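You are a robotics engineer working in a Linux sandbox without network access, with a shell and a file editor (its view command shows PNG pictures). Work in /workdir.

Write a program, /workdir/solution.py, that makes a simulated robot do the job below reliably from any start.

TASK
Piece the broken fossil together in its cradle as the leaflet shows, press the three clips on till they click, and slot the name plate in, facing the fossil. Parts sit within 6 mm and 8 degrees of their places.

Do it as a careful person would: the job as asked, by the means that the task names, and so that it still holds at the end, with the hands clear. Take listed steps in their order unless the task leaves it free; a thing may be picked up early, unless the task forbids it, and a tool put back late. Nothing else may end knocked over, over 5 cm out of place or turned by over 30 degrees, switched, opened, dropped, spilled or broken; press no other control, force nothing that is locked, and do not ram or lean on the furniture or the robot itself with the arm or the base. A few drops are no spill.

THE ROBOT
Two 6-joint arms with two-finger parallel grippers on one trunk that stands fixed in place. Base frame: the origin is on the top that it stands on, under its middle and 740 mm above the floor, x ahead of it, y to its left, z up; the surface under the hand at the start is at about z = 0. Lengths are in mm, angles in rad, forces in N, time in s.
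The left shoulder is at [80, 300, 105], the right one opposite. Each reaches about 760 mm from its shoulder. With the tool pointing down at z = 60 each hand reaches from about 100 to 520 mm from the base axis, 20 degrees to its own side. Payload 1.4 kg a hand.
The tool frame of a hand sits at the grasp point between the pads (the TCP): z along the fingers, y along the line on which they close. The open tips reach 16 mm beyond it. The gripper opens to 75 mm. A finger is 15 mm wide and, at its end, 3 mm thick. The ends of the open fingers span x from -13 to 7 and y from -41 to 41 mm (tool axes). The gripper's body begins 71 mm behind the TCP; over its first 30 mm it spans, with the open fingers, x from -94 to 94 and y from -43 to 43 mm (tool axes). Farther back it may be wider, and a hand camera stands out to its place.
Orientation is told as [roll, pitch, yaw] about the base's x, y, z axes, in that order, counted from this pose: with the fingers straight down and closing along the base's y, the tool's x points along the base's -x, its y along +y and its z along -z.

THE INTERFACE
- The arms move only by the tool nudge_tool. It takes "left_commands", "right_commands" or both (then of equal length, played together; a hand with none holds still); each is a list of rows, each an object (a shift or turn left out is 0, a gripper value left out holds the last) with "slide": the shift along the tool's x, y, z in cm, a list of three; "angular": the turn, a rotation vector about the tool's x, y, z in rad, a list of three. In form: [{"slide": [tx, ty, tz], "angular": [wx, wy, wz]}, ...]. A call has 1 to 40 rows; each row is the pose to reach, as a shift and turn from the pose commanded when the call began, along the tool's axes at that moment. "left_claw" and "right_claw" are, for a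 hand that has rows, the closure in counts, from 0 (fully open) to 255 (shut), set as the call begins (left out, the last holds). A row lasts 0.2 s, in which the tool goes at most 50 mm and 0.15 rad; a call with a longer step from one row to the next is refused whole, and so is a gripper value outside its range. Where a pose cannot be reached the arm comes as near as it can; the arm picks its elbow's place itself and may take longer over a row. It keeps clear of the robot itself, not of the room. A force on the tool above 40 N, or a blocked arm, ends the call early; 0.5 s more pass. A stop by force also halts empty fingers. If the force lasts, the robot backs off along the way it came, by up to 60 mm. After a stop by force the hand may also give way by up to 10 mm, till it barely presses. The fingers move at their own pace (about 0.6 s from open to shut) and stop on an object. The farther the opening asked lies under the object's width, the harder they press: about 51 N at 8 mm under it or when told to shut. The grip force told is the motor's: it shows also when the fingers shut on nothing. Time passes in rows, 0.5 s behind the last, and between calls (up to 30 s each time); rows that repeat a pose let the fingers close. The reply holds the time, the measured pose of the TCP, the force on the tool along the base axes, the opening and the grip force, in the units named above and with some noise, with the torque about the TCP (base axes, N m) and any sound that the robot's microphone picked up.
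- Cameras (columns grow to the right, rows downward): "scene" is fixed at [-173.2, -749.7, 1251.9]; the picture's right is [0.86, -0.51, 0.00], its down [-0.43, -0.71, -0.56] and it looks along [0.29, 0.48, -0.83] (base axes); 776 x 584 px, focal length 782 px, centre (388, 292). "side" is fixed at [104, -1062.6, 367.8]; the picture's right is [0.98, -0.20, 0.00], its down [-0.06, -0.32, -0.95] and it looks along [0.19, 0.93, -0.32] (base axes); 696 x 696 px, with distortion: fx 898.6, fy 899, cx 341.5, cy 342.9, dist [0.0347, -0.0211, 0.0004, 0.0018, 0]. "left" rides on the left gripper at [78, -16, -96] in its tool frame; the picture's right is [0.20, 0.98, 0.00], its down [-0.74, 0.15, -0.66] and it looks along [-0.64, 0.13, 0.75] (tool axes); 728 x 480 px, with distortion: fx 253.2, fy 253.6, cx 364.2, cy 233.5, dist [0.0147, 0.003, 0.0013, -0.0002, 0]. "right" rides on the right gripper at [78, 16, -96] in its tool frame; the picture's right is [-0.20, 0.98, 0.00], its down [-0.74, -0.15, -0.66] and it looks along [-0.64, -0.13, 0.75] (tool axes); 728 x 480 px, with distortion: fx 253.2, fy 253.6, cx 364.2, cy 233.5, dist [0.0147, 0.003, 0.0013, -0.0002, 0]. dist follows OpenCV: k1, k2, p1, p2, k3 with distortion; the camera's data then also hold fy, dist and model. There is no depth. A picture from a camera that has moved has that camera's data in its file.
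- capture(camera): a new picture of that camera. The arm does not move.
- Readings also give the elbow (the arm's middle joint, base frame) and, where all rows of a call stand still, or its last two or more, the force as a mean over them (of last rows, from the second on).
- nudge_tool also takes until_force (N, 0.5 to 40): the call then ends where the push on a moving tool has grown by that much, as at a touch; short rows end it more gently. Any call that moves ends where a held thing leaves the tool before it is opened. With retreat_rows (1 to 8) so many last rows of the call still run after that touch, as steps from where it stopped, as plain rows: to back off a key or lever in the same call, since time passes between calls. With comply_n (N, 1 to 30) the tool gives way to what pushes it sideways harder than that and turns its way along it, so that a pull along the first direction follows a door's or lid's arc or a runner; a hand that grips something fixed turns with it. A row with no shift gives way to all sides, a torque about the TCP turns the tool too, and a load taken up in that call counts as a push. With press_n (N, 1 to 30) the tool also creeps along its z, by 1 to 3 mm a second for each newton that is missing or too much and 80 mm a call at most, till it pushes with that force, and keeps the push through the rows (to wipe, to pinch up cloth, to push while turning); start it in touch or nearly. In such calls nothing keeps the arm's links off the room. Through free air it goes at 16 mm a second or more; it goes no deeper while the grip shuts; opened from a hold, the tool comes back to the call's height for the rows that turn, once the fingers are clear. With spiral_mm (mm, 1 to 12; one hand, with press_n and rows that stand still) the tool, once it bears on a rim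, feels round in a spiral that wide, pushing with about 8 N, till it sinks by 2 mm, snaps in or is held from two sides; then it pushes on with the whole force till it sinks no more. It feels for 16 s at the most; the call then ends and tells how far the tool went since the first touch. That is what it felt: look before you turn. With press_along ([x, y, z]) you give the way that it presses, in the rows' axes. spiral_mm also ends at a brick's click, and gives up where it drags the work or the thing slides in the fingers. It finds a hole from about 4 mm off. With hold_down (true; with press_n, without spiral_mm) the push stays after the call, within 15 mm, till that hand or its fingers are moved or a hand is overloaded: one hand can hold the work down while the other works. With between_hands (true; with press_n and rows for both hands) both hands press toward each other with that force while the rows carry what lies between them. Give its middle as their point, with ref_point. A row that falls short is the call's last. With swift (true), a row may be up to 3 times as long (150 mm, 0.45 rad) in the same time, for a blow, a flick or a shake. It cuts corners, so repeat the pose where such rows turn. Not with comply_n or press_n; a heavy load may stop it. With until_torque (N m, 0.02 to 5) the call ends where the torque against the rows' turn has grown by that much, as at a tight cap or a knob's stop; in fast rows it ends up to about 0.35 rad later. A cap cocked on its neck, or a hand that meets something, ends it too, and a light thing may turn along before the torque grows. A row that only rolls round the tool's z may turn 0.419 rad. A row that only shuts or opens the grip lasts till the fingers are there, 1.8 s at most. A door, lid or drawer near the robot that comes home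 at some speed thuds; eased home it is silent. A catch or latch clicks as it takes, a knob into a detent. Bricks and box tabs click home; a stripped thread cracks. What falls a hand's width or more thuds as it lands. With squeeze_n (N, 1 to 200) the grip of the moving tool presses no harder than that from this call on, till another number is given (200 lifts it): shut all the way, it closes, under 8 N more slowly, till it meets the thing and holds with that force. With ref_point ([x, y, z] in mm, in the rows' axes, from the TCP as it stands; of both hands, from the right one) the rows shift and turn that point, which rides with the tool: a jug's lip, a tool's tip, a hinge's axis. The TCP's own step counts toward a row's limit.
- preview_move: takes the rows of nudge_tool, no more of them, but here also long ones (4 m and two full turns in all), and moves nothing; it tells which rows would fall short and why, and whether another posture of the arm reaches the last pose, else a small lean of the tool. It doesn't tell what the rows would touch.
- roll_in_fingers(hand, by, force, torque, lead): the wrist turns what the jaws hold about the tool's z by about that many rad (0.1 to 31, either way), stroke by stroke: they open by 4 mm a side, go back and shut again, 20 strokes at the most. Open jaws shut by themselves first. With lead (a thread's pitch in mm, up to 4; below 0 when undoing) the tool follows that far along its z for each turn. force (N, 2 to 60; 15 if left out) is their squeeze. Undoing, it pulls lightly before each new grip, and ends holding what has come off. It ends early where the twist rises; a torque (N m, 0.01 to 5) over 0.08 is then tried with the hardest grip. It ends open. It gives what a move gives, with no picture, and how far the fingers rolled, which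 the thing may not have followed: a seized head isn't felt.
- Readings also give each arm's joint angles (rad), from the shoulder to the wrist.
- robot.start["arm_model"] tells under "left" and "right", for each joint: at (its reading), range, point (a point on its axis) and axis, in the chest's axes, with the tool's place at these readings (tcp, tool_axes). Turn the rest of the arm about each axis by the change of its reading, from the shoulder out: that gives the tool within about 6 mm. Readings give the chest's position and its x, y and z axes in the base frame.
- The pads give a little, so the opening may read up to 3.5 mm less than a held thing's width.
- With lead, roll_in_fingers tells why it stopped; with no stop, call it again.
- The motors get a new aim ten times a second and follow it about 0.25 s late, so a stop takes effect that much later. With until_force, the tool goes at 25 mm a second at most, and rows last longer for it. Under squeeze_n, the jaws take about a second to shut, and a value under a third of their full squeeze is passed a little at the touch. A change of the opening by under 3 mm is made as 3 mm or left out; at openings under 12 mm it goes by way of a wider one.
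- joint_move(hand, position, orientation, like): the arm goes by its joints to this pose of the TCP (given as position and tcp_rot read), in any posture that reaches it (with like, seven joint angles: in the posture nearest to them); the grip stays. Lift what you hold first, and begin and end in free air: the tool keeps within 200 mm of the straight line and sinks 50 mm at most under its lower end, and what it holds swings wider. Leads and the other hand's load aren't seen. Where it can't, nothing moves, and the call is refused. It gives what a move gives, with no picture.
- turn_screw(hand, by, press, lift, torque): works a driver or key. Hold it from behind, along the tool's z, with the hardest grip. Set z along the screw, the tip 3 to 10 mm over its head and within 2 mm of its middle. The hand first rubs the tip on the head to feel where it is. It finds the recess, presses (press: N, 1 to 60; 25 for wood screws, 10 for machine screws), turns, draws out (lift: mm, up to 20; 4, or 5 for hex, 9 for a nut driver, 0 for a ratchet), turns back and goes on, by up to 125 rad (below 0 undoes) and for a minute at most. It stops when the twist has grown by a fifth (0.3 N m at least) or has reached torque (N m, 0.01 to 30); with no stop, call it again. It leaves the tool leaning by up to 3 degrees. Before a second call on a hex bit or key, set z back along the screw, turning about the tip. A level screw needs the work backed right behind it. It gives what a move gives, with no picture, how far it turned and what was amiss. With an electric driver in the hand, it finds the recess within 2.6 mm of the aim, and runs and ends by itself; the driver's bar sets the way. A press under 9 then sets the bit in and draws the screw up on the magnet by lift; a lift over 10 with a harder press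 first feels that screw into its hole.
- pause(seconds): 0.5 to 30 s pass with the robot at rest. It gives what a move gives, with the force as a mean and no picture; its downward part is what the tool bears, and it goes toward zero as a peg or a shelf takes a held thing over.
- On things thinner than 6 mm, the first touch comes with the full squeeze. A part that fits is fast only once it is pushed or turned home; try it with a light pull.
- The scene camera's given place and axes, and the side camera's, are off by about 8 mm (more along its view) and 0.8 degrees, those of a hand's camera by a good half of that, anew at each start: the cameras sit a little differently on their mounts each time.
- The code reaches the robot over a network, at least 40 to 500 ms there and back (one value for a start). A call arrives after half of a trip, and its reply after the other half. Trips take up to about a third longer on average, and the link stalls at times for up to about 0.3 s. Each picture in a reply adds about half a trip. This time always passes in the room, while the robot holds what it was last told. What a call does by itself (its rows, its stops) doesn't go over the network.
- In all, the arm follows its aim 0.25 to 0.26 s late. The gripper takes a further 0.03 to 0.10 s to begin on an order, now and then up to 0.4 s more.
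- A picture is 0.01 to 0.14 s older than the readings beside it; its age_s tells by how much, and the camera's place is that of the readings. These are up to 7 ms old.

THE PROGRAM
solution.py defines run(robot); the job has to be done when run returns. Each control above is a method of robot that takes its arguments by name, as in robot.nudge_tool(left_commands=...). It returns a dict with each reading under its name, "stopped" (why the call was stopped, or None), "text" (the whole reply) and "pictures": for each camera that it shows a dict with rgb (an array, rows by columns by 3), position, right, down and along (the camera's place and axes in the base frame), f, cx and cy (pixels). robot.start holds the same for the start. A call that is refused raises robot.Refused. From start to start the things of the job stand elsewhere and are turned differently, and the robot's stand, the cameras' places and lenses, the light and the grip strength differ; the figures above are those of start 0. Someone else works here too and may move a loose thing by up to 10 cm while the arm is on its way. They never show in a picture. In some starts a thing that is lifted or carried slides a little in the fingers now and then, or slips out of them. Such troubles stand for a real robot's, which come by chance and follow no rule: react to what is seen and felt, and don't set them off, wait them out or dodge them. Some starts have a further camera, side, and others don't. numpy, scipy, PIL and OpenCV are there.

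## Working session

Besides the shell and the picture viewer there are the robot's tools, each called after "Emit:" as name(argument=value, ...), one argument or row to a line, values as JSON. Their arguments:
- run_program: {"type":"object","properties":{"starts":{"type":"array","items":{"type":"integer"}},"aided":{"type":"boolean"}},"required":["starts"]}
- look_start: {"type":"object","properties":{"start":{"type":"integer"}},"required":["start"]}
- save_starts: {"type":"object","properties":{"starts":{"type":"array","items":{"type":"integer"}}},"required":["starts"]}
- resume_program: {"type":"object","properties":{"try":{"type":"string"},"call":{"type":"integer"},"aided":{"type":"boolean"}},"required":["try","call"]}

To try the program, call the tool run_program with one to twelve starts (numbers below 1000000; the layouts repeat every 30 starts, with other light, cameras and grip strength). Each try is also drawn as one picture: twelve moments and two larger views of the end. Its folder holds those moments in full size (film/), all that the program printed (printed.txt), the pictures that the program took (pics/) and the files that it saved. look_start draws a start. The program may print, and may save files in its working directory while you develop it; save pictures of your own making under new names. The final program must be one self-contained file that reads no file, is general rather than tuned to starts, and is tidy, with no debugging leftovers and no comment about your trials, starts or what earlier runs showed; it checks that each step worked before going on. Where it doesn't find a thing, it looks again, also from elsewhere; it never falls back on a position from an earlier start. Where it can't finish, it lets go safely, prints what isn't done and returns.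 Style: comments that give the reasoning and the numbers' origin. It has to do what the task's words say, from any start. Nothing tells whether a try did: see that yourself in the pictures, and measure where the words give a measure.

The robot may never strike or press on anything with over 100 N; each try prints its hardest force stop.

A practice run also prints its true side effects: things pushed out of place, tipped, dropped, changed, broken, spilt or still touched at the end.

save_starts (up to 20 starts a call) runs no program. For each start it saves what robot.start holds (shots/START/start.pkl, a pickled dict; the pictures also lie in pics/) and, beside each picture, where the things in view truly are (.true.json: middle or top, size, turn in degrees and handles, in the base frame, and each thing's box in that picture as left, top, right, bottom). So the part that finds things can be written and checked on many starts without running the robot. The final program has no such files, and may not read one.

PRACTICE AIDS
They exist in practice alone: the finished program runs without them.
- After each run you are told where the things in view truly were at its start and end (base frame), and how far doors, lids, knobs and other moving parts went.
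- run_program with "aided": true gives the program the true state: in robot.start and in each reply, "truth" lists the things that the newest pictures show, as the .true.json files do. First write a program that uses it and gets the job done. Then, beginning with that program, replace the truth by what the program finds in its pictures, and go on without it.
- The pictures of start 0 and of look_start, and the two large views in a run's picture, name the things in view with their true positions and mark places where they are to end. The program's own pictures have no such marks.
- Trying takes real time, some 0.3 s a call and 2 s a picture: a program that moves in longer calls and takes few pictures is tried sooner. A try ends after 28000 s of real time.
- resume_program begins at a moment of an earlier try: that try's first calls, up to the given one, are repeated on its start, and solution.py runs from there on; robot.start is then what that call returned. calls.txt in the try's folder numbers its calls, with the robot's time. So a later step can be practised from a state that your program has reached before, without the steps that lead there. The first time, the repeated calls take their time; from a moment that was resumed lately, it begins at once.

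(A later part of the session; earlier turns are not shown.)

```bash
cd /workdir && cat src/c_vision.py src/d_state.py && cat dev/trace.py dev/ed.py dev/rec.py && cat tr
```

```text
# --------------------------------------------------------------------------------------- vision

GAMMA = 1.3  # blur moves an edge toward its dark side, unless the brightness is raised to about this power


def camera_pose(picture):
    u, _, v = np.linalg.svd(np.c_[picture["right"], picture["down"], picture["along"]])
    return pose(u @ v, picture["position"])


class View:
    """A hand camera's picture, with both arms' readings at that moment."""

    def __init__(self, arm, picture, readings):
        self.arm, self.rgb, self.readings = arm, np.asarray(picture["rgb"]), readings
        self.image = cv2.GaussianBlur(self.rgb.astype(np.float32), (0, 0), 0.6)
        self.focal = np.array([picture["f"], picture.get("fy", picture["f"])], float)
        self.middle = np.array([picture["cx"], picture["cy"]], float)
        self.distortion = np.array(picture.get("dist", np.zeros(5)), float)
        # The picture's lowest third shows little but the gripper's body.
        self.size = np.array([self.rgb.shape[1], 0.66 * self.rgb.shape[0]])

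    def pixels(self, points):
        """Projects points given in the camera's frame. Those behind it land outside the picture."""
        p = np.clip(points[..., :2] / np.maximum(points[..., 2:], 1e-3), -2, 2)
        x, y = p[..., 0], p[..., 1]
        k1, k2, p1, p2, k3 = self.distortion
        r = x * x + y * y
        g = 1 + r * (k1 + r * (k2 + r * k3))
        bent = np.stack([x * g + 2 * p1 * x * y + p2 * (r + 2 * x * x), y * g + p1 * (r + 2 * y * y) + 2 * p2 * x * y], -1)
        return bent * self.focal + self.middle

    def inside(self, uv, margin=3):
        return ((uv > margin) & (uv < self.size - 1 - margin)).all(-1)

    def paint(self, shapes, grow):
        """The pixels that the placed shapes cover, widened by `grow` pixels."""
        mask = np.zeros(self.rgb.shape[:2], np.uint8)
        for shape, T in shapes:
            for hull in shape.hulls:
                corners = apply(T, hull)
                if corners[:, 2].min() > 15:
                    cv2.fillConvexPoly(mask, cv2.convexHull(self.pixels(corners).round().astype(np.int32)), 1)
        return cv2.dilate(mask, np.ones((2 * grow + 1, 2 * grow + 1), np.uint8)) > 0

    def flatten(self, picture, T, xs, ys):
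        """Resamples a picture on a grid in the plane z = 0 of the pose T (camera's frame); 0 where unseen."""
        x, y = np.meshgrid(xs, ys)
        uv = self.pixels(apply(T, np.dstack([x, y, 0 * x]))).astype(np.float32)
        uv[~self.inside(uv, 0)] = -9
        return cv2.remap(picture, uv[..., 0], uv[..., 1], cv2.INTER_LINEAR)


class Outline:
    """Those edge points of a placed shape that should show in a view, with the change of colour
    to be expected across each. `others` may hide them or lie behind them."""

    def __init__(self, view, shape, T, others):
        self.view = view
        eye = inv(T)[:3, 3]
        front = (shape.normals @ eye > shape.levels)[shape.faces]
        rim = front[:, 0] != front[:, 1]
        points = apply(T, shape.points)
        uv = view.pixels(points)
        i = np.flatnonzero(np.where(shape.smooth, rim, front.any(1)) & (points[:, 2] > 25) & (points[:, 2] < 480)
                           & view.inside(uv))
        points, uv, steps = points[i], uv[i], shape.steps[i] @ T[:3, :3].T
        along = view.pixels(points + 0.05 * steps) - uv
        aside = unit(np.cross(points, steps)) * points[:, 2:] * (0.6 / view.focal[0])
        normal = unit(along)[:, ::-1] * [-1, 1]
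        normal *= np.sign(((view.pixels(points + aside) - uv) * normal).sum(1))[:, None]
        # Rays 0.6 pixels to either side of each point tell what the edge parts. Two more, three times as
        # far out, stand for the lens's blur, which leaves little of a thin line.
        rays = np.vstack([points + k * aside for k in (1, -1, 3.3, -3.3)])
        depth, face = shape.cast(eye, rays @ T[:3, :3])
        colour = np.where(np.isfinite(depth)[:, None], shape.colours[face], TABLE)
        faces = np.tile(shape.faces[i], (4, 1))
        own = np.isfinite(depth) & ((face[:, None] == faces).any(1)
                                    | np.tile(rim[i], 4) & (shape.owner[face] == shape.owner[faces[:, 0]]))
        for other, To in others:
            nearer, face = other.cast(inv(To)[:3, 3], rays @ To[:3, :3])
            hit = nearer < depth
            depth[hit], colour[hit], own[hit] = nearer[hit], other.colours[face[hit]], False
        own, depth = own.reshape(4, -1)[:2], depth.reshape(4, -1)[:2]
        a, b = colour.reshape(2, 2, -1, 3).mean(0) ** GAMMA
        contrast = (a - b) / (a + b)
        strong = np.linalg.norm(contrast, axis=1)
        keep = own.any(0) & (own | (depth > 0.985)).all(0) & (strong > 0.15)
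        self.points, self.uv, self.normal, self.contrast = points[keep], uv[keep], normal[keep], contrast[keep]
        # A point counts by the pixels that it stands for, and less where its edge is faint.
        self.weight = (np.minimum(20 * np.linalg.norm(along, axis=1), 5) * np.clip(strong / 0.5, 0.5, 1))[keep]
        self.length = self.weight.sum()
        # Edges that run across most others count more: they alone hold a long thing along its length.
        common = (self.normal.T * self.weight) @ self.normal / (self.length + 1) + 0.1 * np.eye(2)
        self.weight = self.weight * (self.normal @ np.linalg.inv(common) * self.normal).sum(1)
        # How far each point moves along its normal as the pose changes.
        slope = np.stack([((view.pixels(self.points + 0.01 * T[:3, k]) - self.uv) * self.normal).sum(1) * 100
                          for k in range(3)], 1)
        self.slope = np.hstack([np.cross(shape.points[i][keep], slope), slope])
        # Light and blur also move edges by some 0.4 pixels: outward, unevenly so, and toward their dark side.
        outward = self.outward = own[1, keep] * 1.0 - own[0, keep]
        place = (self.uv - view.pixels(apply(T, shape.centre))) * T[2, 3] / (view.focal[0] * shape.radius)
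        self.bias = 0.4 * np.c_[outward, outward[:, None] * place, np.sign(self.contrast.sum(1))]

    def edges(self, reach, most):
        """The `most` best matching edges within `reach` pixels of each point: offsets, and strengths of 0 to 1."""
        s = np.arange(-reach - 1.5, reach + 1.51, 0.5)
        profile = 0
        for aside in (-1.2, 0, 1.2):
            at = (self.uv + aside * self.normal[:, ::-1] * [-1, 1])[:, None] + s[:, None] * self.normal[:, None]
            at = at.astype(np.float32)
            profile = profile + cv2.remap(self.view.image, at[..., 0], at[..., 1], cv2.INTER_LINEAR,
                                          borderMode=cv2.BORDER_REPLICATE) / 3
        profile = (profile + 10) ** GAMMA
        level = profile.mean(1, keepdims=True) if reach < 3 else cv2.blur(profile, (11, 1))[:, 2:-1]
        step = (profile[:, 3:] - profile[:, :-3]) / level
        # Hue counts three times as much as brightness, which shadows change too.
        mix = self.contrast + 8 * (self.contrast - self.contrast.mean(1, keepdims=True))
        match = np.einsum("nsc,nc->ns", step, mix) / (mix * self.contrast).sum(1)[:, None]
        a, b, c = match[:, :-2], match[:, 1:-1], match[:, 2:]
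        peak = np.where((b >= a) & (b > c), b, 0)
        best = np.argsort(-peak, 1)[:, :most]
        a, b, c, peak = (np.take_along_axis(v, best, 1) for v in (a, b, c, peak))
        offset = s[best + 1] + 0.75 + np.clip(0.25 * (a - c) / np.minimum(a - 2 * b + c, -1e-9), -0.5, 0.5)
        return offset, np.clip((peak - 0.08) / 0.35, 0, 1)


class Fit:
    """Fits a shape to a view's edges, from the expected pose T (camera's frame) with covariance S.

    Many starts drawn from S slide to their nearest edges at once, in ever tighter passes, so that a
    wrong edge nearby does not trap the fit. Gives the pose T, the information H about it, the length of
    outline in view (pixels) and the quality: the share of that length which lies on a matching edge."""

    def __init__(self, view, shape, T, S, others):
        self.T, self.H, self.length, self.quality = T, np.zeros((6, 6)), 0.0, 0.0
        scatter = np.linalg.cholesky(S)
        draws = np.random.default_rng(0).standard_normal((96, 6))
        draws[0] = 0
        for final in (False, False, False, True):
            outline = Outline(view, shape, self.T, others)
            self.length = outline.length
            if outline.length < 50:
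                return
            doubt = 3 * np.percentile(np.linalg.norm(outline.slope @ scatter, axis=1), 80)
            final = final or doubt < 2.5
            reach = 2.5 if final else min(max(doubt, 4), 32)
            offset, strength = outline.edges(reach, 2 if final else 3 if reach < 12 else 5)
            some = slice(None, None, 1 if final else 1 + len(offset) // 200)
            J = np.hstack([outline.slope, outline.bias]) if final else outline.slope[some]
            offset, strength, weight, n = offset[some], strength[some], outline.weight[some], J.shape[1]
            # Neighbouring pixels share their errors: 8 count as one reading, and there are 80 at the most.
            weight = weight * min(outline.length / 8, 80) / weight.sum()
            products = (J[:, :, None] * J[:, None, :]).reshape(-1, n * n)
            prior, so_far = block_diag(np.linalg.inv(S), np.eye(n - 6)), np.pad(change(T, self.T), (0, n - 6))
            x = np.zeros((1, n)) if final else draws[:24 if reach < 12 else 96] @ scatter.T
            for width in np.geomspace(reach / 2.5, max(0.8, reach / 10), 7):
                near = strength * np.exp(-0.5 * ((offset - (x @ J.T)[..., None]) / width) ** 2)
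                held = near.max(2) * weight
                goal = offset[np.arange(len(J)), near.argmax(2)]
                H = (held @ products).reshape(-1, n, n) / (0.6 * width) ** 2
                pull = (held * goal) @ J / (0.6 * width) ** 2 - prior @ so_far
                x = np.linalg.solve(H + prior, pull[..., None])[..., 0]
            best = np.argmax(3 * held.sum(1) - 0.5 * ((x + so_far) @ prior * (x + so_far)).sum(1))
            self.T, H = self.T @ delta(x[best]), H[best]
            if final:
                self.H = H[:6, :6] - H[:6, 6:] @ np.linalg.solve((H + prior)[6:, 6:], H[6:, :6])
                self.quality = held.sum() / weight.sum()
                return
            scatter = scatter * min(0.25, 8 / doubt)


# ---------------------------------------------------------------------------- what is known

class Filter:
    """One Kalman filter over the errors of both arms and the poses of all things."""

    def __init__(self):
        self.P, self.members = np.zeros((0, 0)), []

    def add(self, member, deviations):
        n = len(self.P)
        self.P = np.pad(self.P, (0, len(deviations)))
        self.P[n:, n:] = np.diag(np.square(deviations))
        self.members.append(member)
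        return slice(n, len(self.P))

    def reset(self, slot, S):
        self.P[slot, :] = self.P[:, slot] = 0
        self.P[slot, slot] = S

    def correct(self, x):
        for member in self.members:
            member.correct(x[member.slot])


class Arm:
    """An arm's readings, and the errors that part them from the truth: six each for the joints' zeros,
    their sag (rad per N m), the foot's pose, a rest that changes with the posture, and the camera's mount."""

    # The means are the sag that this kind of arm shows under its own weight; the deviations
    # add up to the few millimetres and 2 to 6 degrees that the arms are specified with.
    MEAN = np.r_[0, 0, 0.024, 0, 0, 0, 0, 0.001, -0.002, 0.011, 0.016, 0.017, 0, -0.018, np.zeros(16)]
    DEVIATION = np.r_[0.045, 0.015, 0.018, 0.055, 0.045, 0.045, 1e-4, 0.002, 0.003, 0.006, 0.01, 0.02,
                      0.007, 0.007, 0.02, 3, 3, 3, [0.003] * 3, [0.8] * 3, [0.005] * 3, 2.6, 2.6, 5]

    def __init__(self, name, start, kalman):
        self.name, self.side, self.kalman = name, SIDES[name], kalman
        self.errors, self.slot = self.MEAN.copy(), kalman.add(self, self.DEVIATION)
        tool, self.opening = self.reading(start)
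        self.mount = inv(tool) @ camera_pose(start["pictures"][name])
        self.joints = self.command = joint_angles(self.side, tool)

    def reading(self, reply):
        roll, pitch, yaw = reply[self.name + "_tcp_rot"]
        return pose(rz(yaw) @ ry(pitch) @ rx(roll) @ DOWN, reply[self.name + "_position"]), reply[self.name + "_width"]

    def take(self, tool, opening):
        """What is known of a posture's own error fades over about a radian of joint travel, and a little
        with any move or touch."""
        joints = joint_angles(self.side, tool)
        travel = np.linalg.norm(joints - self.joints)
        kept = math.exp(-2 * travel ** 2 - travel / 3 - min(3 * travel, 0.03))
        rest, P = slice(self.slot.start + 18, self.slot.start + 24), self.kalman.P
        self.errors[18:24] *= kept
        P[rest, :] *= kept
        P[:, rest] *= kept
        P[rest, rest] += (1 - kept ** 2) * np.diag(self.DEVIATION[18:24] ** 2)
        self.joints, self.opening = joints, opening

    def correct(self, x):
        self.errors += x

    def placed(self):
        """The tool's true pose, and how it changes with the filter's state."""
        e, torques = self.errors, weight_torques(*linkage(self.side, self.joints))
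        T, points, axes = linkage(self.side, self.joints + e[:6] + e[6:12] * torques)
        by_joint = jacobian(T, points, axes)
        T = delta(e[12:18]) @ T @ delta(e[18:24])
        J = np.zeros((6, len(self.kalman.P)))
        J[:, self.slot] = np.hstack([by_joint, by_joint * torques, adjoint(inv(T)), np.eye(6), np.zeros((6, 6))])
        return T, J

    def where(self):
        return self.tool_at(self.joints)

    def on_tool(self):
        """The camera's pose in the tool's frame."""
        return self.mount @ delta(self.errors[24:])

    def camera(self):
        T, J = self.placed()
        J = adjoint(inv(self.on_tool())) @ J
        J[:, self.slot.stop - 6:self.slot.stop] += np.eye(6)
        return T @ self.on_tool(), J

    def solve(self, T, margin):
        """The joint readings at which the tool truly has the pose T; None unless `margin` within their ranges."""
        e = self.errors
        true = joint_angles(self.side, inv(delta(e[12:18])) @ T @ inv(delta(e[18:24])))
        a = true - e[:6]
        if spare_travel(a) < margin - 0.06:
            return None
        for _ in range(2):
            a = true - e[:6] - e[6:12] * weight_torques(*linkage(self.side, a))
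        return a if spare_travel(a) >= margin else None

    def tool_at(self, a):
        """The tool's true pose at the joint readings a."""
        e = self.errors
        true = a + e[:6] + e[6:12] * weight_torques(*linkage(self.side, a))
        return delta(e[12:18]) @ linkage(self.side, true)[0] @ delta(e[18:24])


class Thing:
    """Its pose T is None while it is not found, and counts from its parent: an arm that holds it,
    a thing that it sits in, or None for the table."""

    def __init__(self, kalman, name, kind, shape):
        self.kalman, self.name, self.kind, self.shape = kalman, name, kind, shape
        self.slot = kalman.add(self, np.ones(6))
        self.T = self.parent = self.grip = self.last_seen = None
        self.done = False

    def put(self, T, S=np.eye(6), parent=None):
        self.T, self.parent = T, parent
        self.kalman.reset(self.slot, S)

    def lose(self):
        if self.T is not None:
            self.last_seen = self.where()
        self.put(None)
        self.done = False

    def loosen(self, S):
        self.kalman.P[self.slot, self.slot] += S

    def correct(self, x):
        if self.T is not None and x.any():
            self.T = self.T @ delta(x)

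    def placed(self):
        if self.parent is None:
            T, J = self.T, np.zeros((6, len(self.kalman.P)))
        else:
            T, J = self.parent.placed()
            T, J = T @ self.T, adjoint(inv(self.T)) @ J
        J[:, self.slot] += np.eye(6)
        return T, J

    def where(self):
        return self.T if self.parent is None else self.parent.where() @ self.T

    def middle(self):
        return apply(self.where(), self.shape.centre)

    def hand_to(self, parent):
        """Lets it ride with another parent from now on, keeping what is known of its pose."""
        T, J = self.placed()
        if parent is not None:
            base, by_parent = parent.placed()
            T = inv(base) @ T
            J = J - adjoint(inv(T)) @ by_parent
        P = self.kalman.P
        P[self.slot, :] = J @ P
        P[:, self.slot] = P @ J.T
        self.T, self.parent = T, parent


def _instrument(rec, echo=False):
    import time, builtins
    out = []
    f = lambda v, p=1: '[' + ' '.join('%.*f' % (p, x) for x in np.ravel(v)) + ']'
    def say(*a):
        line = '%3d ' % len(rec.log) + ' '.join(map(str, a)); out.append(line)
        if echo: builtins.print(line)
    globals()['print'] = lambda *a: (say('PRINT', *a), None if echo else builtins.print(len(rec.log), *a))
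    def six(x): return f(np.degrees(x[:3])) + f(x[3:])
    def wrap(cls, name, before=None, after=None):
        if not hasattr(cls, name): return
        old = getattr(cls, name)
        def new(self, *a, **k):
            c = before(self, *a, **k) if before else None
            r = old(self, *a, **k)
            if after: after(self, c, r, *a, **k)
            return r
        setattr(cls, name, new)
    def inventory(job, *_):
        for t in [job.scene.cradle, *job.scene.boards, *job.scene.parts]:
            say('  ', t.name, 'MISSING' if t.T is None else f(t.middle(), 0) + ' yaw %.0f tilt %.0f' % (np.degrees(math.atan2(t.where()[1, 0], t.where()[0, 0])), np.degrees(math.acos(min(1, t.where()[2, 2])))))
    wrap(Job, 'survey', after=inventory)
    wrap(Job, 'run', after=lambda j, *_: [say('END', p.name, p.done, six(j.offset(p, j.places[p])) if p.T is not None and j.scene.cradle.T is not None else None) for p in j.places] + [say('CPU', time.process_time())])
    now = {}
    def adv(j, p):
        if now.get('part') is not p: say('==== INSTALL', p.name, 't=%.0f' % next((r['time_s'] for n, k, r in rec.log[::-1] if 'time_s' in r), 0))
        now['part'] = p
    wrap(Job, 'advance', adv)
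    wrap(Job, 'inspect', lambda j, p: say('==== INSPECT', len(p)))
    wrap(Job, 'search_at', lambda j, p, pl: say('SEARCH AT', f(pl, 0)), lambda j, c, r, p, pl: say('  FOUND', None if p.T is None else f(p.middle(), 0) + ' up ' + f(p.where()[2, :3], 2) + ' x ' + f(p.where()[:3, 0], 2)))
    wrap(Scene, 'search_fallen', lambda s, *a: time.process_time(), lambda s, c, r, *a: say('  FALLEN cpu %.0f' % (time.process_time() - c)))
    wrap(Job, 'find', lambda j, t, *a: say('FIND', t.name))
    wrap(Planner, 'next_step', None, lambda p, c, r, *a: say('STEP', r and (r.kind, r.hold.arm.name, '%.1f' % r.cost, f(r.hold.grip.G[:3, 2], 2), f(r.hold.grip.G[:3, 3]), f(r.T[:3, 3], 0), 'tilt %.0f' % np.degrees(math.acos(min(1, r.T[2, 2]))), 'daring', p.daring)))
    for n in ('pick', 'set_down', 'pass_over', 'insert', 'press_on', 'put_aside'):
        wrap(Job, n, lambda j, p, *a, n=n: say(n.upper(), p.name))
    wrap(Job, 'grasp', lambda j, arm, p, g: change(p.where() @ g.G, arm.where()), lambda j, c, r, arm, p, g: say('  grasp off', six(c), 'width %.1f of %.1f' % (arm.opening, g.width)))
    wrap(Job, 'watch', None, lambda j, c, r, p: say('  OFFSET', six(j.offset(p, j.places[p]))))
    wrap(Job, 'is_home', None, lambda j, c, r, p: say('  HOME', p.name, r, six(j.offset(p, j.places[p]))))
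    last = {}
    wrap(Scene, 'fit', None, lambda s, c, r, v, t, *a: last.setdefault('fits', []).append(r))
    def b(s, v, t, *a):
        last['fits'] = []; return s.in_camera(v, t)[0], t.T
    def a(s, c, r, v, t, *x):
        if len(rec.log) > 36 and t.kind != 'fingers':
            say('    see', t.name[:8], r, ' '.join('%.2f' % q.quality for q in last['fits']), 'L%d' % last['fits'][0].length, six(change(c[0], s.in_camera(v, t)[0])) if r else '', ('inhand ' + six(change(c[1], t.T))) if r and isinstance(t.parent, Arm) else '')
    wrap(Scene, 'follow', b, a); wrap(Scene, 'confirm', b, a)
    def sent(m, c, r, arm, postures, **k):
        r = rec.log[-1][2]
        extra = [l for l in r['text'].split('\n') if not l.startswith(('left_', 'right_', 'chest', 'taken time', 'time_s', 'left joints', 'right joints'))]
        if extra: say('    TEXT', extra)
    wrap(Motion, 'send', None, sent)
    wrap(Motion, 'settle', None, lambda m, c, r, arm, a, *x, **k: say('    settle miss', f(arm.where()[:3, 3] - arm.tool_at(a)[:3, 3]), f((arm.joints - a) * 1e3, 0)))
    wrap(Motion, 'press', None, lambda m, c, r, arm, a, pt, F, *x: say('    press', f(F), 'miss', f(arm.where()[:3, 3] - arm.tool_at(a)[:3, 3]), f(np.degrees(change(arm.tool_at(a), arm.where())[:3])), 'F', f(rec.log[-1][2][arm.name + '_contact_force']), 'spare %.2f' % spare_travel(arm.command)))
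    wrap(Job, 'enter', lambda j, p, pl: last.update(enter=(j, p, pl), n=0), lambda j, c, r, p, pl: (say('  ENTERED', p.kind, last['n']), last.pop('enter')))
    def hop(m, c, r, arm, ps, *a, **k):
        if 'enter' in last and len(ps) == 4 and last['enter'][1].T is not None:
            j, p, pl = last['enter']; last['n'] += 1; say('    hop', six(j.offset(p, pl)), 'F', f(rec.log[-1][2][arm.name + '_contact_force']))
    wrap(Motion, 'move', None, hop)
    wrap(Job, 'lay_in', None, lambda j, c, r, p, pl: say('    laid', six(j.offset(p, pl))))
    def slid(m, c, r, arm, ps, *a, **k):
        p = m.scene.held(arm)
        if a == (3,) and p is not None: say('    slide', f((inv(m.scene.cradle.T) @ p.where())[:3, 3] - (PIECE_X[m.scene.pieces.index(p)], TROUGH_Y, DECK + .3)))
    wrap(Motion, 'move', None, slid)
    wrap(Planner, 'route', None, lambda p, c, r, *a: len(r) > 1 and say('    via', len(r) - 1))
    return out
def sub(f,a,b):
    f='/workdir/src/'+f if '/' not in f else f
    s=open(f).read(); assert s.count(a)==1,(f,a[:70],s.count(a)); open(f,'w').write(s.replace(a,b))
def between(f,a,b,new):
    f='/workdir/src/'+f if '/' not in f else f
    s=open(f).read(); assert s.count(a)==1,(f,a,s.count(a)); i=s.index(a); j=s.index(b,i+1) if b else len(s); open(f,'w').write(s[:i]+new+s[j:])


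class _Recorder:
    def __init__(s, robot):
        s._r, s.start, s.Refused, s.log = robot, robot.start, robot.Refused, []

    @staticmethod
    def _slim(r):
        return {**r, 'pictures': {k: {a: b for a, b in p.items() if a != 'rgb'} for k, p in r.get('pictures', {}).items()}}

    def __getattr__(s, name):
        def call(**kw):
            r = getattr(s._r, name)(**kw)
            s.log.append((name, kw, s._slim(r)))
            return r
        return call


_run = run


def run(robot):
    import pickle, time
    rec = _Recorder(robot)
    out = _instrument(rec)
    try:
        _run(rec)
    finally:
        open('trace.txt', 'w').write('\n'.join(out))
        pickle.dump((rec._slim(rec.start), rec.log), open('rec.pkl', 'wb'))
#!/bin/bash
# tr RUN FROM TO : trace lines between call numbers, without routine sightings
awk -v a=${2:-0} -v b=${3:-99999} '$1>=a && $1<=b' runs/$1/trace.txt | grep -v -E "see (cradle|board) True" | cut -c1-${W:-170}
```

```bash
cd /workdir && cat src/b_shapes.py | sed -n 1,209p
```

```text
# --------------------------------------------------------------------------------------- shapes

# Colours as the hand cameras see them in plain light; only their ratios are used.
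TABLE, LINEN, RIM, WOOD = (140, 138, 128), (190, 168, 125), (175, 125, 80), (165, 110, 65)
FELT, BRASS, STEEL = (125, 45, 48), (200, 150, 45), (48, 44, 42)
STONE, GREY, WHITE, SHADOW = (40, 37, 34), (78, 76, 80), (195, 190, 182), (38, 27, 20)


def solid(bottom, top, colour, shade=0.55, smooth=False, faces=None):
    """A convex solid between two polygons. Faces 0 and 1 are these, and the sides follow. Upright
    faces are darker by `shade`; the sides of a smooth solid show as edges only in its outline."""
    n = len(bottom)
    corners = np.array(list(bottom) + list(top), float)
    rings = [list(range(n)), list(range(n, 2 * n))] + [[i, (i + 1) % n, n + (i + 1) % n, n + i] for i in range(n)]
    middles = np.array([corners[r].mean(0) for r in rings])
    normals = unit(np.array([np.cross(corners[r] - m, np.roll(corners[r], -1, 0) - m).sum(0)
                             for r, m in zip(rings, middles)]))
    normals *= np.sign((normals * (middles - corners.mean(0))).sum(1))[:, None]
    colours = np.outer(shade + (1 - shade) * np.clip(normals[:, 2], 0, 1), colour)
    for face, own in (faces or {}).items():
        colours[face] = own
    edges = []  # two corners, two faces, smooth or not
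    for i in range(n):
        j = (i + 1) % n
        edges += [(i, j, 0, 2 + i, 0), (n + i, n + j, 1, 2 + i, 0), (i, n + i, 2 + i, 2 + (i - 1) % n, smooth)]
    return corners, normals, (normals * middles).sum(1), colours, np.array(edges, int)


def slab(outline, z0, z1, colour, **looks):
    return solid([(x, y, z0) for x, y in outline], [(x, y, z1) for x, y in outline], colour, **looks)


def box(x0, x1, y0, y1, z0, z1, colour, **looks):
    return slab([(x0, y0), (x1, y0), (x1, y1), (x0, y1)], z0, z1, colour, **looks)


def rod(x, y, radius, z0, z1, colour, sides=12, **looks):
    a = np.arange(sides) * 2 * np.pi / sides
    return slab(np.c_[x + radius * np.cos(a), y + radius * np.sin(a)], z0, z1, colour, smooth=True, **looks)


def frame(x, y, inner, outer, z0, z1, colour, inside=None):
    """Four walls round (x, y), from the inner half sizes to the outer ones. A narrow slot has a dark inside."""
    solids = [] if inside is None else [box(x - inner[0], x + inner[0], y - inner[1], y + inner[1], z0, z0 + 0.1, inside)]
    for s in (1, -1):
        solids.append(box(x - inner[0], x + inner[0], y + s * inner[1], y + s * outer[1], z0, z1, colour,
                          faces=inside and {2: inside}))
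        solids.append(box(x + s * inner[0], x + s * outer[0], y - outer[1], y + outer[1], z0, z1, colour,
                          faces=inside and {5: inside}))
    return solids


class Shape:
    """A union of convex solids, with points every `step` mm along its edges."""

    def __init__(self, solids, step):
        self.hulls = [s[0] for s in solids]
        self.corners, self.normals, self.levels, self.colours = (np.concatenate([s[k] for s in solids])
                                                                 for k in range(4))
        counts = [len(s[1]) for s in solids]
        self.first = np.cumsum([0] + counts[:-1])
        self.owner = np.repeat(np.arange(len(solids)), counts)
        firsts = np.cumsum([0] + [len(h) for h in self.hulls])
        edges = np.concatenate([s[4] + [c, c, f, f, 0] for s, c, f in zip(solids, firsts, self.first)])
        start = self.corners[edges[:, 0]]
        along = self.corners[edges[:, 1]] - start
        parts = np.maximum(1, (np.linalg.norm(along, axis=1) / step).astype(int))
        e = np.repeat(np.arange(len(edges)), parts)
        self.points = start[e] + along[e] * np.concatenate([(np.arange(n) + 0.5) / n for n in parts])[:, None]
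        self.steps = (along / parts[:, None])[e]
        self.faces, self.smooth = edges[e, 2:4], edges[e, 4] > 0
        self.skin = np.vstack([self.corners, self.points[::max(1, round(3 / step))]])
        self.low, self.high = self.corners.min(0), self.corners.max(0)
        self.centre, self.radius = (self.low + self.high) / 2, np.linalg.norm(self.high - self.low) / 2

    def cast(self, eye, rays):
        """Where rays from the eye first meet the shape (in ray lengths, inf if not), and on which face."""
        depth, face = np.full(len(rays), np.inf), np.zeros(len(rays), int)
        with np.errstate(divide="ignore", invalid="ignore"):
            a, b = (self.low - eye) / rays, (self.high - eye) / rays
            near = np.minimum(a, b).max(1) <= np.maximum(a, b).min(1)
            if near.any():
                slope = (rays[near] @ self.normals.T).astype(np.float32)
                t = (self.levels - self.normals @ eye).astype(np.float32) / slope
                enter = np.where(slope < 0, t, np.float32(0))
                first = np.maximum.reduceat(enter, self.first, 1)
                last = np.minimum.reduceat(np.where(slope >= 0, t, np.float32(1e6)), self.first, 1)
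                first = np.where((first < last) & (first > 0), first, np.inf)
                depth[near] = first.min(1)
                face[near] = np.where(self.owner == first.argmin(1)[:, None], enter, -1).argmax(1)
        return depth, face

    def distance(self, points, limit):
        """How near the points come to the shape (below 0 if inside), told up to `limit`."""
        points = points[((points > self.low - limit) & (points < self.high + limit)).all(1)]
        if not len(points):
            return limit
        return min(limit, np.maximum.reduceat(points @ self.normals.T - self.levels, self.first, 1).min())


def clearance(a, Ta, b, Tb, limit):
    """The gap between two placed shapes, told up to `limit`."""
    D = inv(Tb) @ Ta
    if np.linalg.norm(apply(D, a.centre) - b.centre) > a.radius + b.radius + limit:
        return limit
    return min(b.distance(apply(D, a.skin), limit), a.distance(apply(inv(D), b.skin), limit))


# All sizes below were measured on the things themselves with the hand cameras.
# The cradle's frame: origin on the table under its middle, x toward the wide end, y toward the slot.
DECK, TROUGH_Y, TROUGH_END, TROUGH_DEPTH = 26.0, -8.0, 140.5, 5.0
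STUDS_X, STUD_Y, STUD_HEIGHT = (93.0, 0.0, -93.0), 38.0, 6.0
SLOT_Y, SLOT_DEPTH = 55.0, 9.0
BOARD_HALF, BOARD_FLOOR = (109.8, 129.8), 9.0
STAND_AT = (50.0, 95.0, BOARD_FLOOR)  # the plate's stand on its board
TAPER = 13 / 280


def half_width(x):
    """The fossil's half width at x along the trough."""
    return 17.76 + TAPER * x


# The pieces, from the narrow end: where each one's middle belongs, its length along the centre line,
# and the slopes dx/dy of the ten cuts.
PIECE_X = (-123.7, -93.5, -62.6, -32.0, -1.3, 30.6, 62.3, 93.5, 123.8)
PIECE_LENGTH = (32.1, 27.4, 33.6, 26.6, 34.0, 28.9, 33.7, 27.9, 31.9)
CUTS = (0.0, 0.411, -0.300, 0.120, 0.420, -0.200, 0.246, -0.319, 0.095, 0.0)
# Across the top, in half widths: the black bevel begins, the white border begins, the centre lines.
BEVEL, BORDER, CENTRE_LINES = 0.851, 0.758, (0.134, 0.048)
# Where the white arcs cross the centre line.
SEPTA = (-139.7, -131, -121.7, -112.5, -102.7, -93, -82.7, -71.7, -60.7, -50, -38.7, -26, -13, -0.7, 13.5, 27.7,
         42, 56.7, 72, 88.7, 105.2, 122, 139.7)


def piece_shape(k):
    """Origin under the middle, x toward the wide end. The sides are upright for the first 14 mm."""
    half = [(1, 0), (1, 14)] + [(f, 20.85 - 2.02 * f * f) for f in (BEVEL, BORDER, *CENTRE_LINES)]
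    ends = []
    for x, slope in ((-PIECE_LENGTH[k] / 2, CUTS[k]), (PIECE_LENGTH[k] / 2, CUTS[k + 1])):
        section = [(f * half_width(PIECE_X[k] + x) / (1 - f * TAPER * slope), z)
                   for f, z in half + [(-f, z) for f, z in half[::-1]]]
        ends.append([(x + y * slope, y, z) for y, z in section])
    return Shape([solid(*ends, STONE, shade=1, faces=dict(zip(range(4, 11), itertools.cycle((WHITE, GREY)))))], 1.5)


def cradle_shape():
    def level(x, y, z):
        return [(-x, -y, z), (x, -y, z), (x, y, z), (-x, y, z)]

    end, y, top = TROUGH_END, TROUGH_Y, DECK + 4.9
    narrow, wide, rim = 12.34, 24.92, 4.6  # the trough's inner half widths, and its rim's width
    felt = [(0.6 - end, y - narrow + 1), (end - 0.6, y - wide + 1), (end - 0.6, y + wide - 1),
            (0.6 - end, y + narrow - 1)]
    solids = [box(-157, 157, -65.2, 65.2, 0, DECK - 0.8, WOOD, shade=0.8),
              solid(level(157, 65.2, DECK - 0.8), level(156.2, 64.4, DECK), WOOD, shade=0.8),
              slab(felt, DECK, DECK + 0.3, FELT),
              box(-end - 7.5, -end, y - narrow - rim, y + narrow + rim, DECK, top, WOOD),
              box(end, end + 7.5, y - wide - rim, y + wide + rim, DECK, top, WOOD)]
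    for s in (1, -1):
        solids.append(slab([(-end, y + s * narrow), (end, y + s * wide), (end, y + s * (wide + rim)),
                            (-end, y + s * (narrow + rim))], DECK, top, WOOD))
        solids += [rod(x, y + s * STUD_Y, 2.4, DECK, DECK + STUD_HEIGHT, (130, 80, 20), sides=8, shade=0.9,
                       faces={1: (220, 180, 80)}) for x in STUDS_X]
    return Shape(solids + frame(0, SLOT_Y, (35.7, 3), (40.5, 7.1), DECK, DECK + SLOT_DEPTH, WOOD, SHADOW), 3.5)


@functools.lru_cache(None)
def hand_shape(opening, side):
    """Fingers, their base plates, the rails, the motor, the camera and the wrist, in the tool's frame."""
    def section(s, z, x0, x1, y0, y1):
        return [(x, s * (opening / 2 + y), z) for x, y in ((x1, y0), (x1, y1), (x0, y1), (x0, y0))]

    solids = []
    for s in (1, -1):
        cuts = [section(s, 16, -6, 6.5, 0, 3), section(s, -12, -30, 6.5, 0.6, 7.6), section(s, -52, -62, 6.5, 3, 25)]
        solids += [solid(a, b, STEEL) for a, b in zip(cuts, cuts[1:])]
        solids.append(solid(section(s, -52, -92, 6.5, 3, 27), section(s, -68, -92, 6.5, 3, 27), STEEL))
    y = -16 * side
    return Shape(solids + [box(-94, 6, -43, 43, -101, -68, STEEL), box(-80, -8, -36, 36, -200, -101, STEEL),
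                           box(-8, 80, y - 10, y + 10, -130, -116, STEEL),
                           solid([(94, y - 21, -83), (94, y + 21, -83), (63, y + 21, -111), (63, y - 21, -111)],
                                 [(109, y - 21, -101), (109, y + 21, -101), (78, y + 21, -129), (78, y - 21, -129)],
                                 STEEL)], 7)


def finger_shape(opening):
    """The fingers as their own camera sees them."""
    solids = []
    for s in (1, -1):
        cuts = [[(x, s * (opening / 2 + y), z) for x, y in ((x1, y0), (x1, y1), (x0, y1), (x0, y0))]
                for z, x0, x1, y0, y1 in ((14.8, -5.4, 6.4, -0.1, 2.7), (-12.3, -29.7, 6.4, 0.7, 7.6),
                                          (-46.3, -55, 5.7, 2.9, 22.6))]
        solids += [solid(a, b, STEEL, shade=1) for a, b in zip(cuts, cuts[1:])]
    return Shape(solids, 1.5)


CRADLE = cradle_shape()
PIECES = [piece_shape(k) for k in range(9)]
BOARD = Shape([box(-BOARD_HALF[0], BOARD_HALF[0], -BOARD_HALF[1], BOARD_HALF[1], 0, BOARD_FLOOR, RIM, faces={1: LINEN})]
              + frame(0, 0, np.subtract(BOARD_HALF, 5), BOARD_HALF, BOARD_FLOOR, 11.9, RIM), 5)
STAND = Shape(frame(0, 0, (35.9, 2.7), (40.4, 7), 0, 8.7, (120, 80, 50), SHADOW), 2)
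# The clip's origin lies between the ends of its legs, with y along the bar.
CLIP = Shape([box(-5.05, 5.05, -43, 43, 23.8, 31.8, BRASS, shade=0.7)]
             + [rod(0, y, 5.2, 0, 23.8, BRASS, shade=0.7) for y in (STUD_Y, -STUD_Y)], 1.5)
# The plate's origin lies under its middle, with x along it; the print faces -y.
PLATE = Shape([box(-34.7, 34.7, -1.9, 1.9, 0, 45.8, (55, 52, 50), faces={2: (200, 195, 180)})], 1.5)
```

```bash
cd /workdir && cat st.py; cat dev/build.py; ls runs | tail -12; sed -n 1,40p src/a_geometry.py
```

```text
import sys,re,glob,numpy as np,collections
np.set_printoptions(precision=2,suppress=True,linewidth=170)
nums=lambda l:[[float(x) for x in b.split()] for b in re.findall(r'\[([-\d. ]+)\]',l)]
for r in sorted(sum((glob.glob('runs/'+a+'*') for a in sys.argv[1:]),[])):
    L=open(r+'/trace.txt').read().split('\n')
    m=np.array([nums(l)[0] for l in L if 'settle miss' in l]);j=np.array([nums(l)[1] for l in L if 'settle miss' in l])
    g=np.array([sum(nums(l),[]) for l in L if 'grasp off' in l])
    print(r[5:],'settle rms',np.sqrt((m**2).mean(0)),'joints',np.sqrt((j**2).mean(0)).round(),'grasp',np.sqrt((g**2).mean(0)).round(1))
    print('   hops',' '.join(l.split()[-2][:2]+l.split()[-1] for l in L if 'ENTERED' in l)[:150])
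    print('   home',' '.join('%s:%.1f'%(l.split()[3],nums(l)[1][0]) for l in L if 'HOME piece' in l)[:150])
import glob,sys
def source(): return ''.join(open(f).read() for f in sorted(glob.glob('/workdir/src/[a-z]_*.py')))
if __name__=='__main__':
    s=source()
    for f in sys.argv[1:]: s+=open(f).read()
    compile(s,'solution.py','exec');open('/workdir/solution.py','w').write(s);print(s.count('\n'),'lines')
014_start7
015_start16
015_start24
015_start3
015_start7
015_start8
016_start11
016_start16
016_start24
016_start27
016_start7
016_start8
"""Mounts the broken fossil in its cradle: nine pieces, three clips and the name plate.

The trough, the studs and the slot leave about 1 mm of play, while the arms' readings are off by
several degrees. So the hand cameras do the measuring: models of the things are fitted to the edges
in their pictures, and one Kalman filter keeps the things' poses together with each arm's errors.
A small planner chooses arm and grip. Where one grip cannot bring a part home, the part is set down
and taken anew, or passed to the other hand.

Lengths are in mm and angles in rad. Poses are 4x4 matrices; a small change of a pose is a 6-vector
(turn, shift) in that pose's own axes.
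"""
import collections
import contextlib
import functools
import itertools
import math

import cv2
import numpy as np
from scipy.linalg import block_diag
from scipy.optimize import linear_sum_assignment

# ------------------------------------------------------------------------------------- geometry

DOWN = np.diag([-1.0, 1.0, -1.0])  # the tool's axes at roll = pitch = yaw = 0
UP = np.array([0.0, 0.0, 1.0])


def rx(a):
    c, s = math.cos(a), math.sin(a)
    return np.array([[1, 0, 0], [0, c, -s], [0, s, c]])


def ry(a):
    c, s = math.cos(a), math.sin(a)
    return np.array([[c, 0, s], [0, 1, 0], [-s, 0, c]])


def rz(a):
    c, s = math.cos(a), math.sin(a)
```

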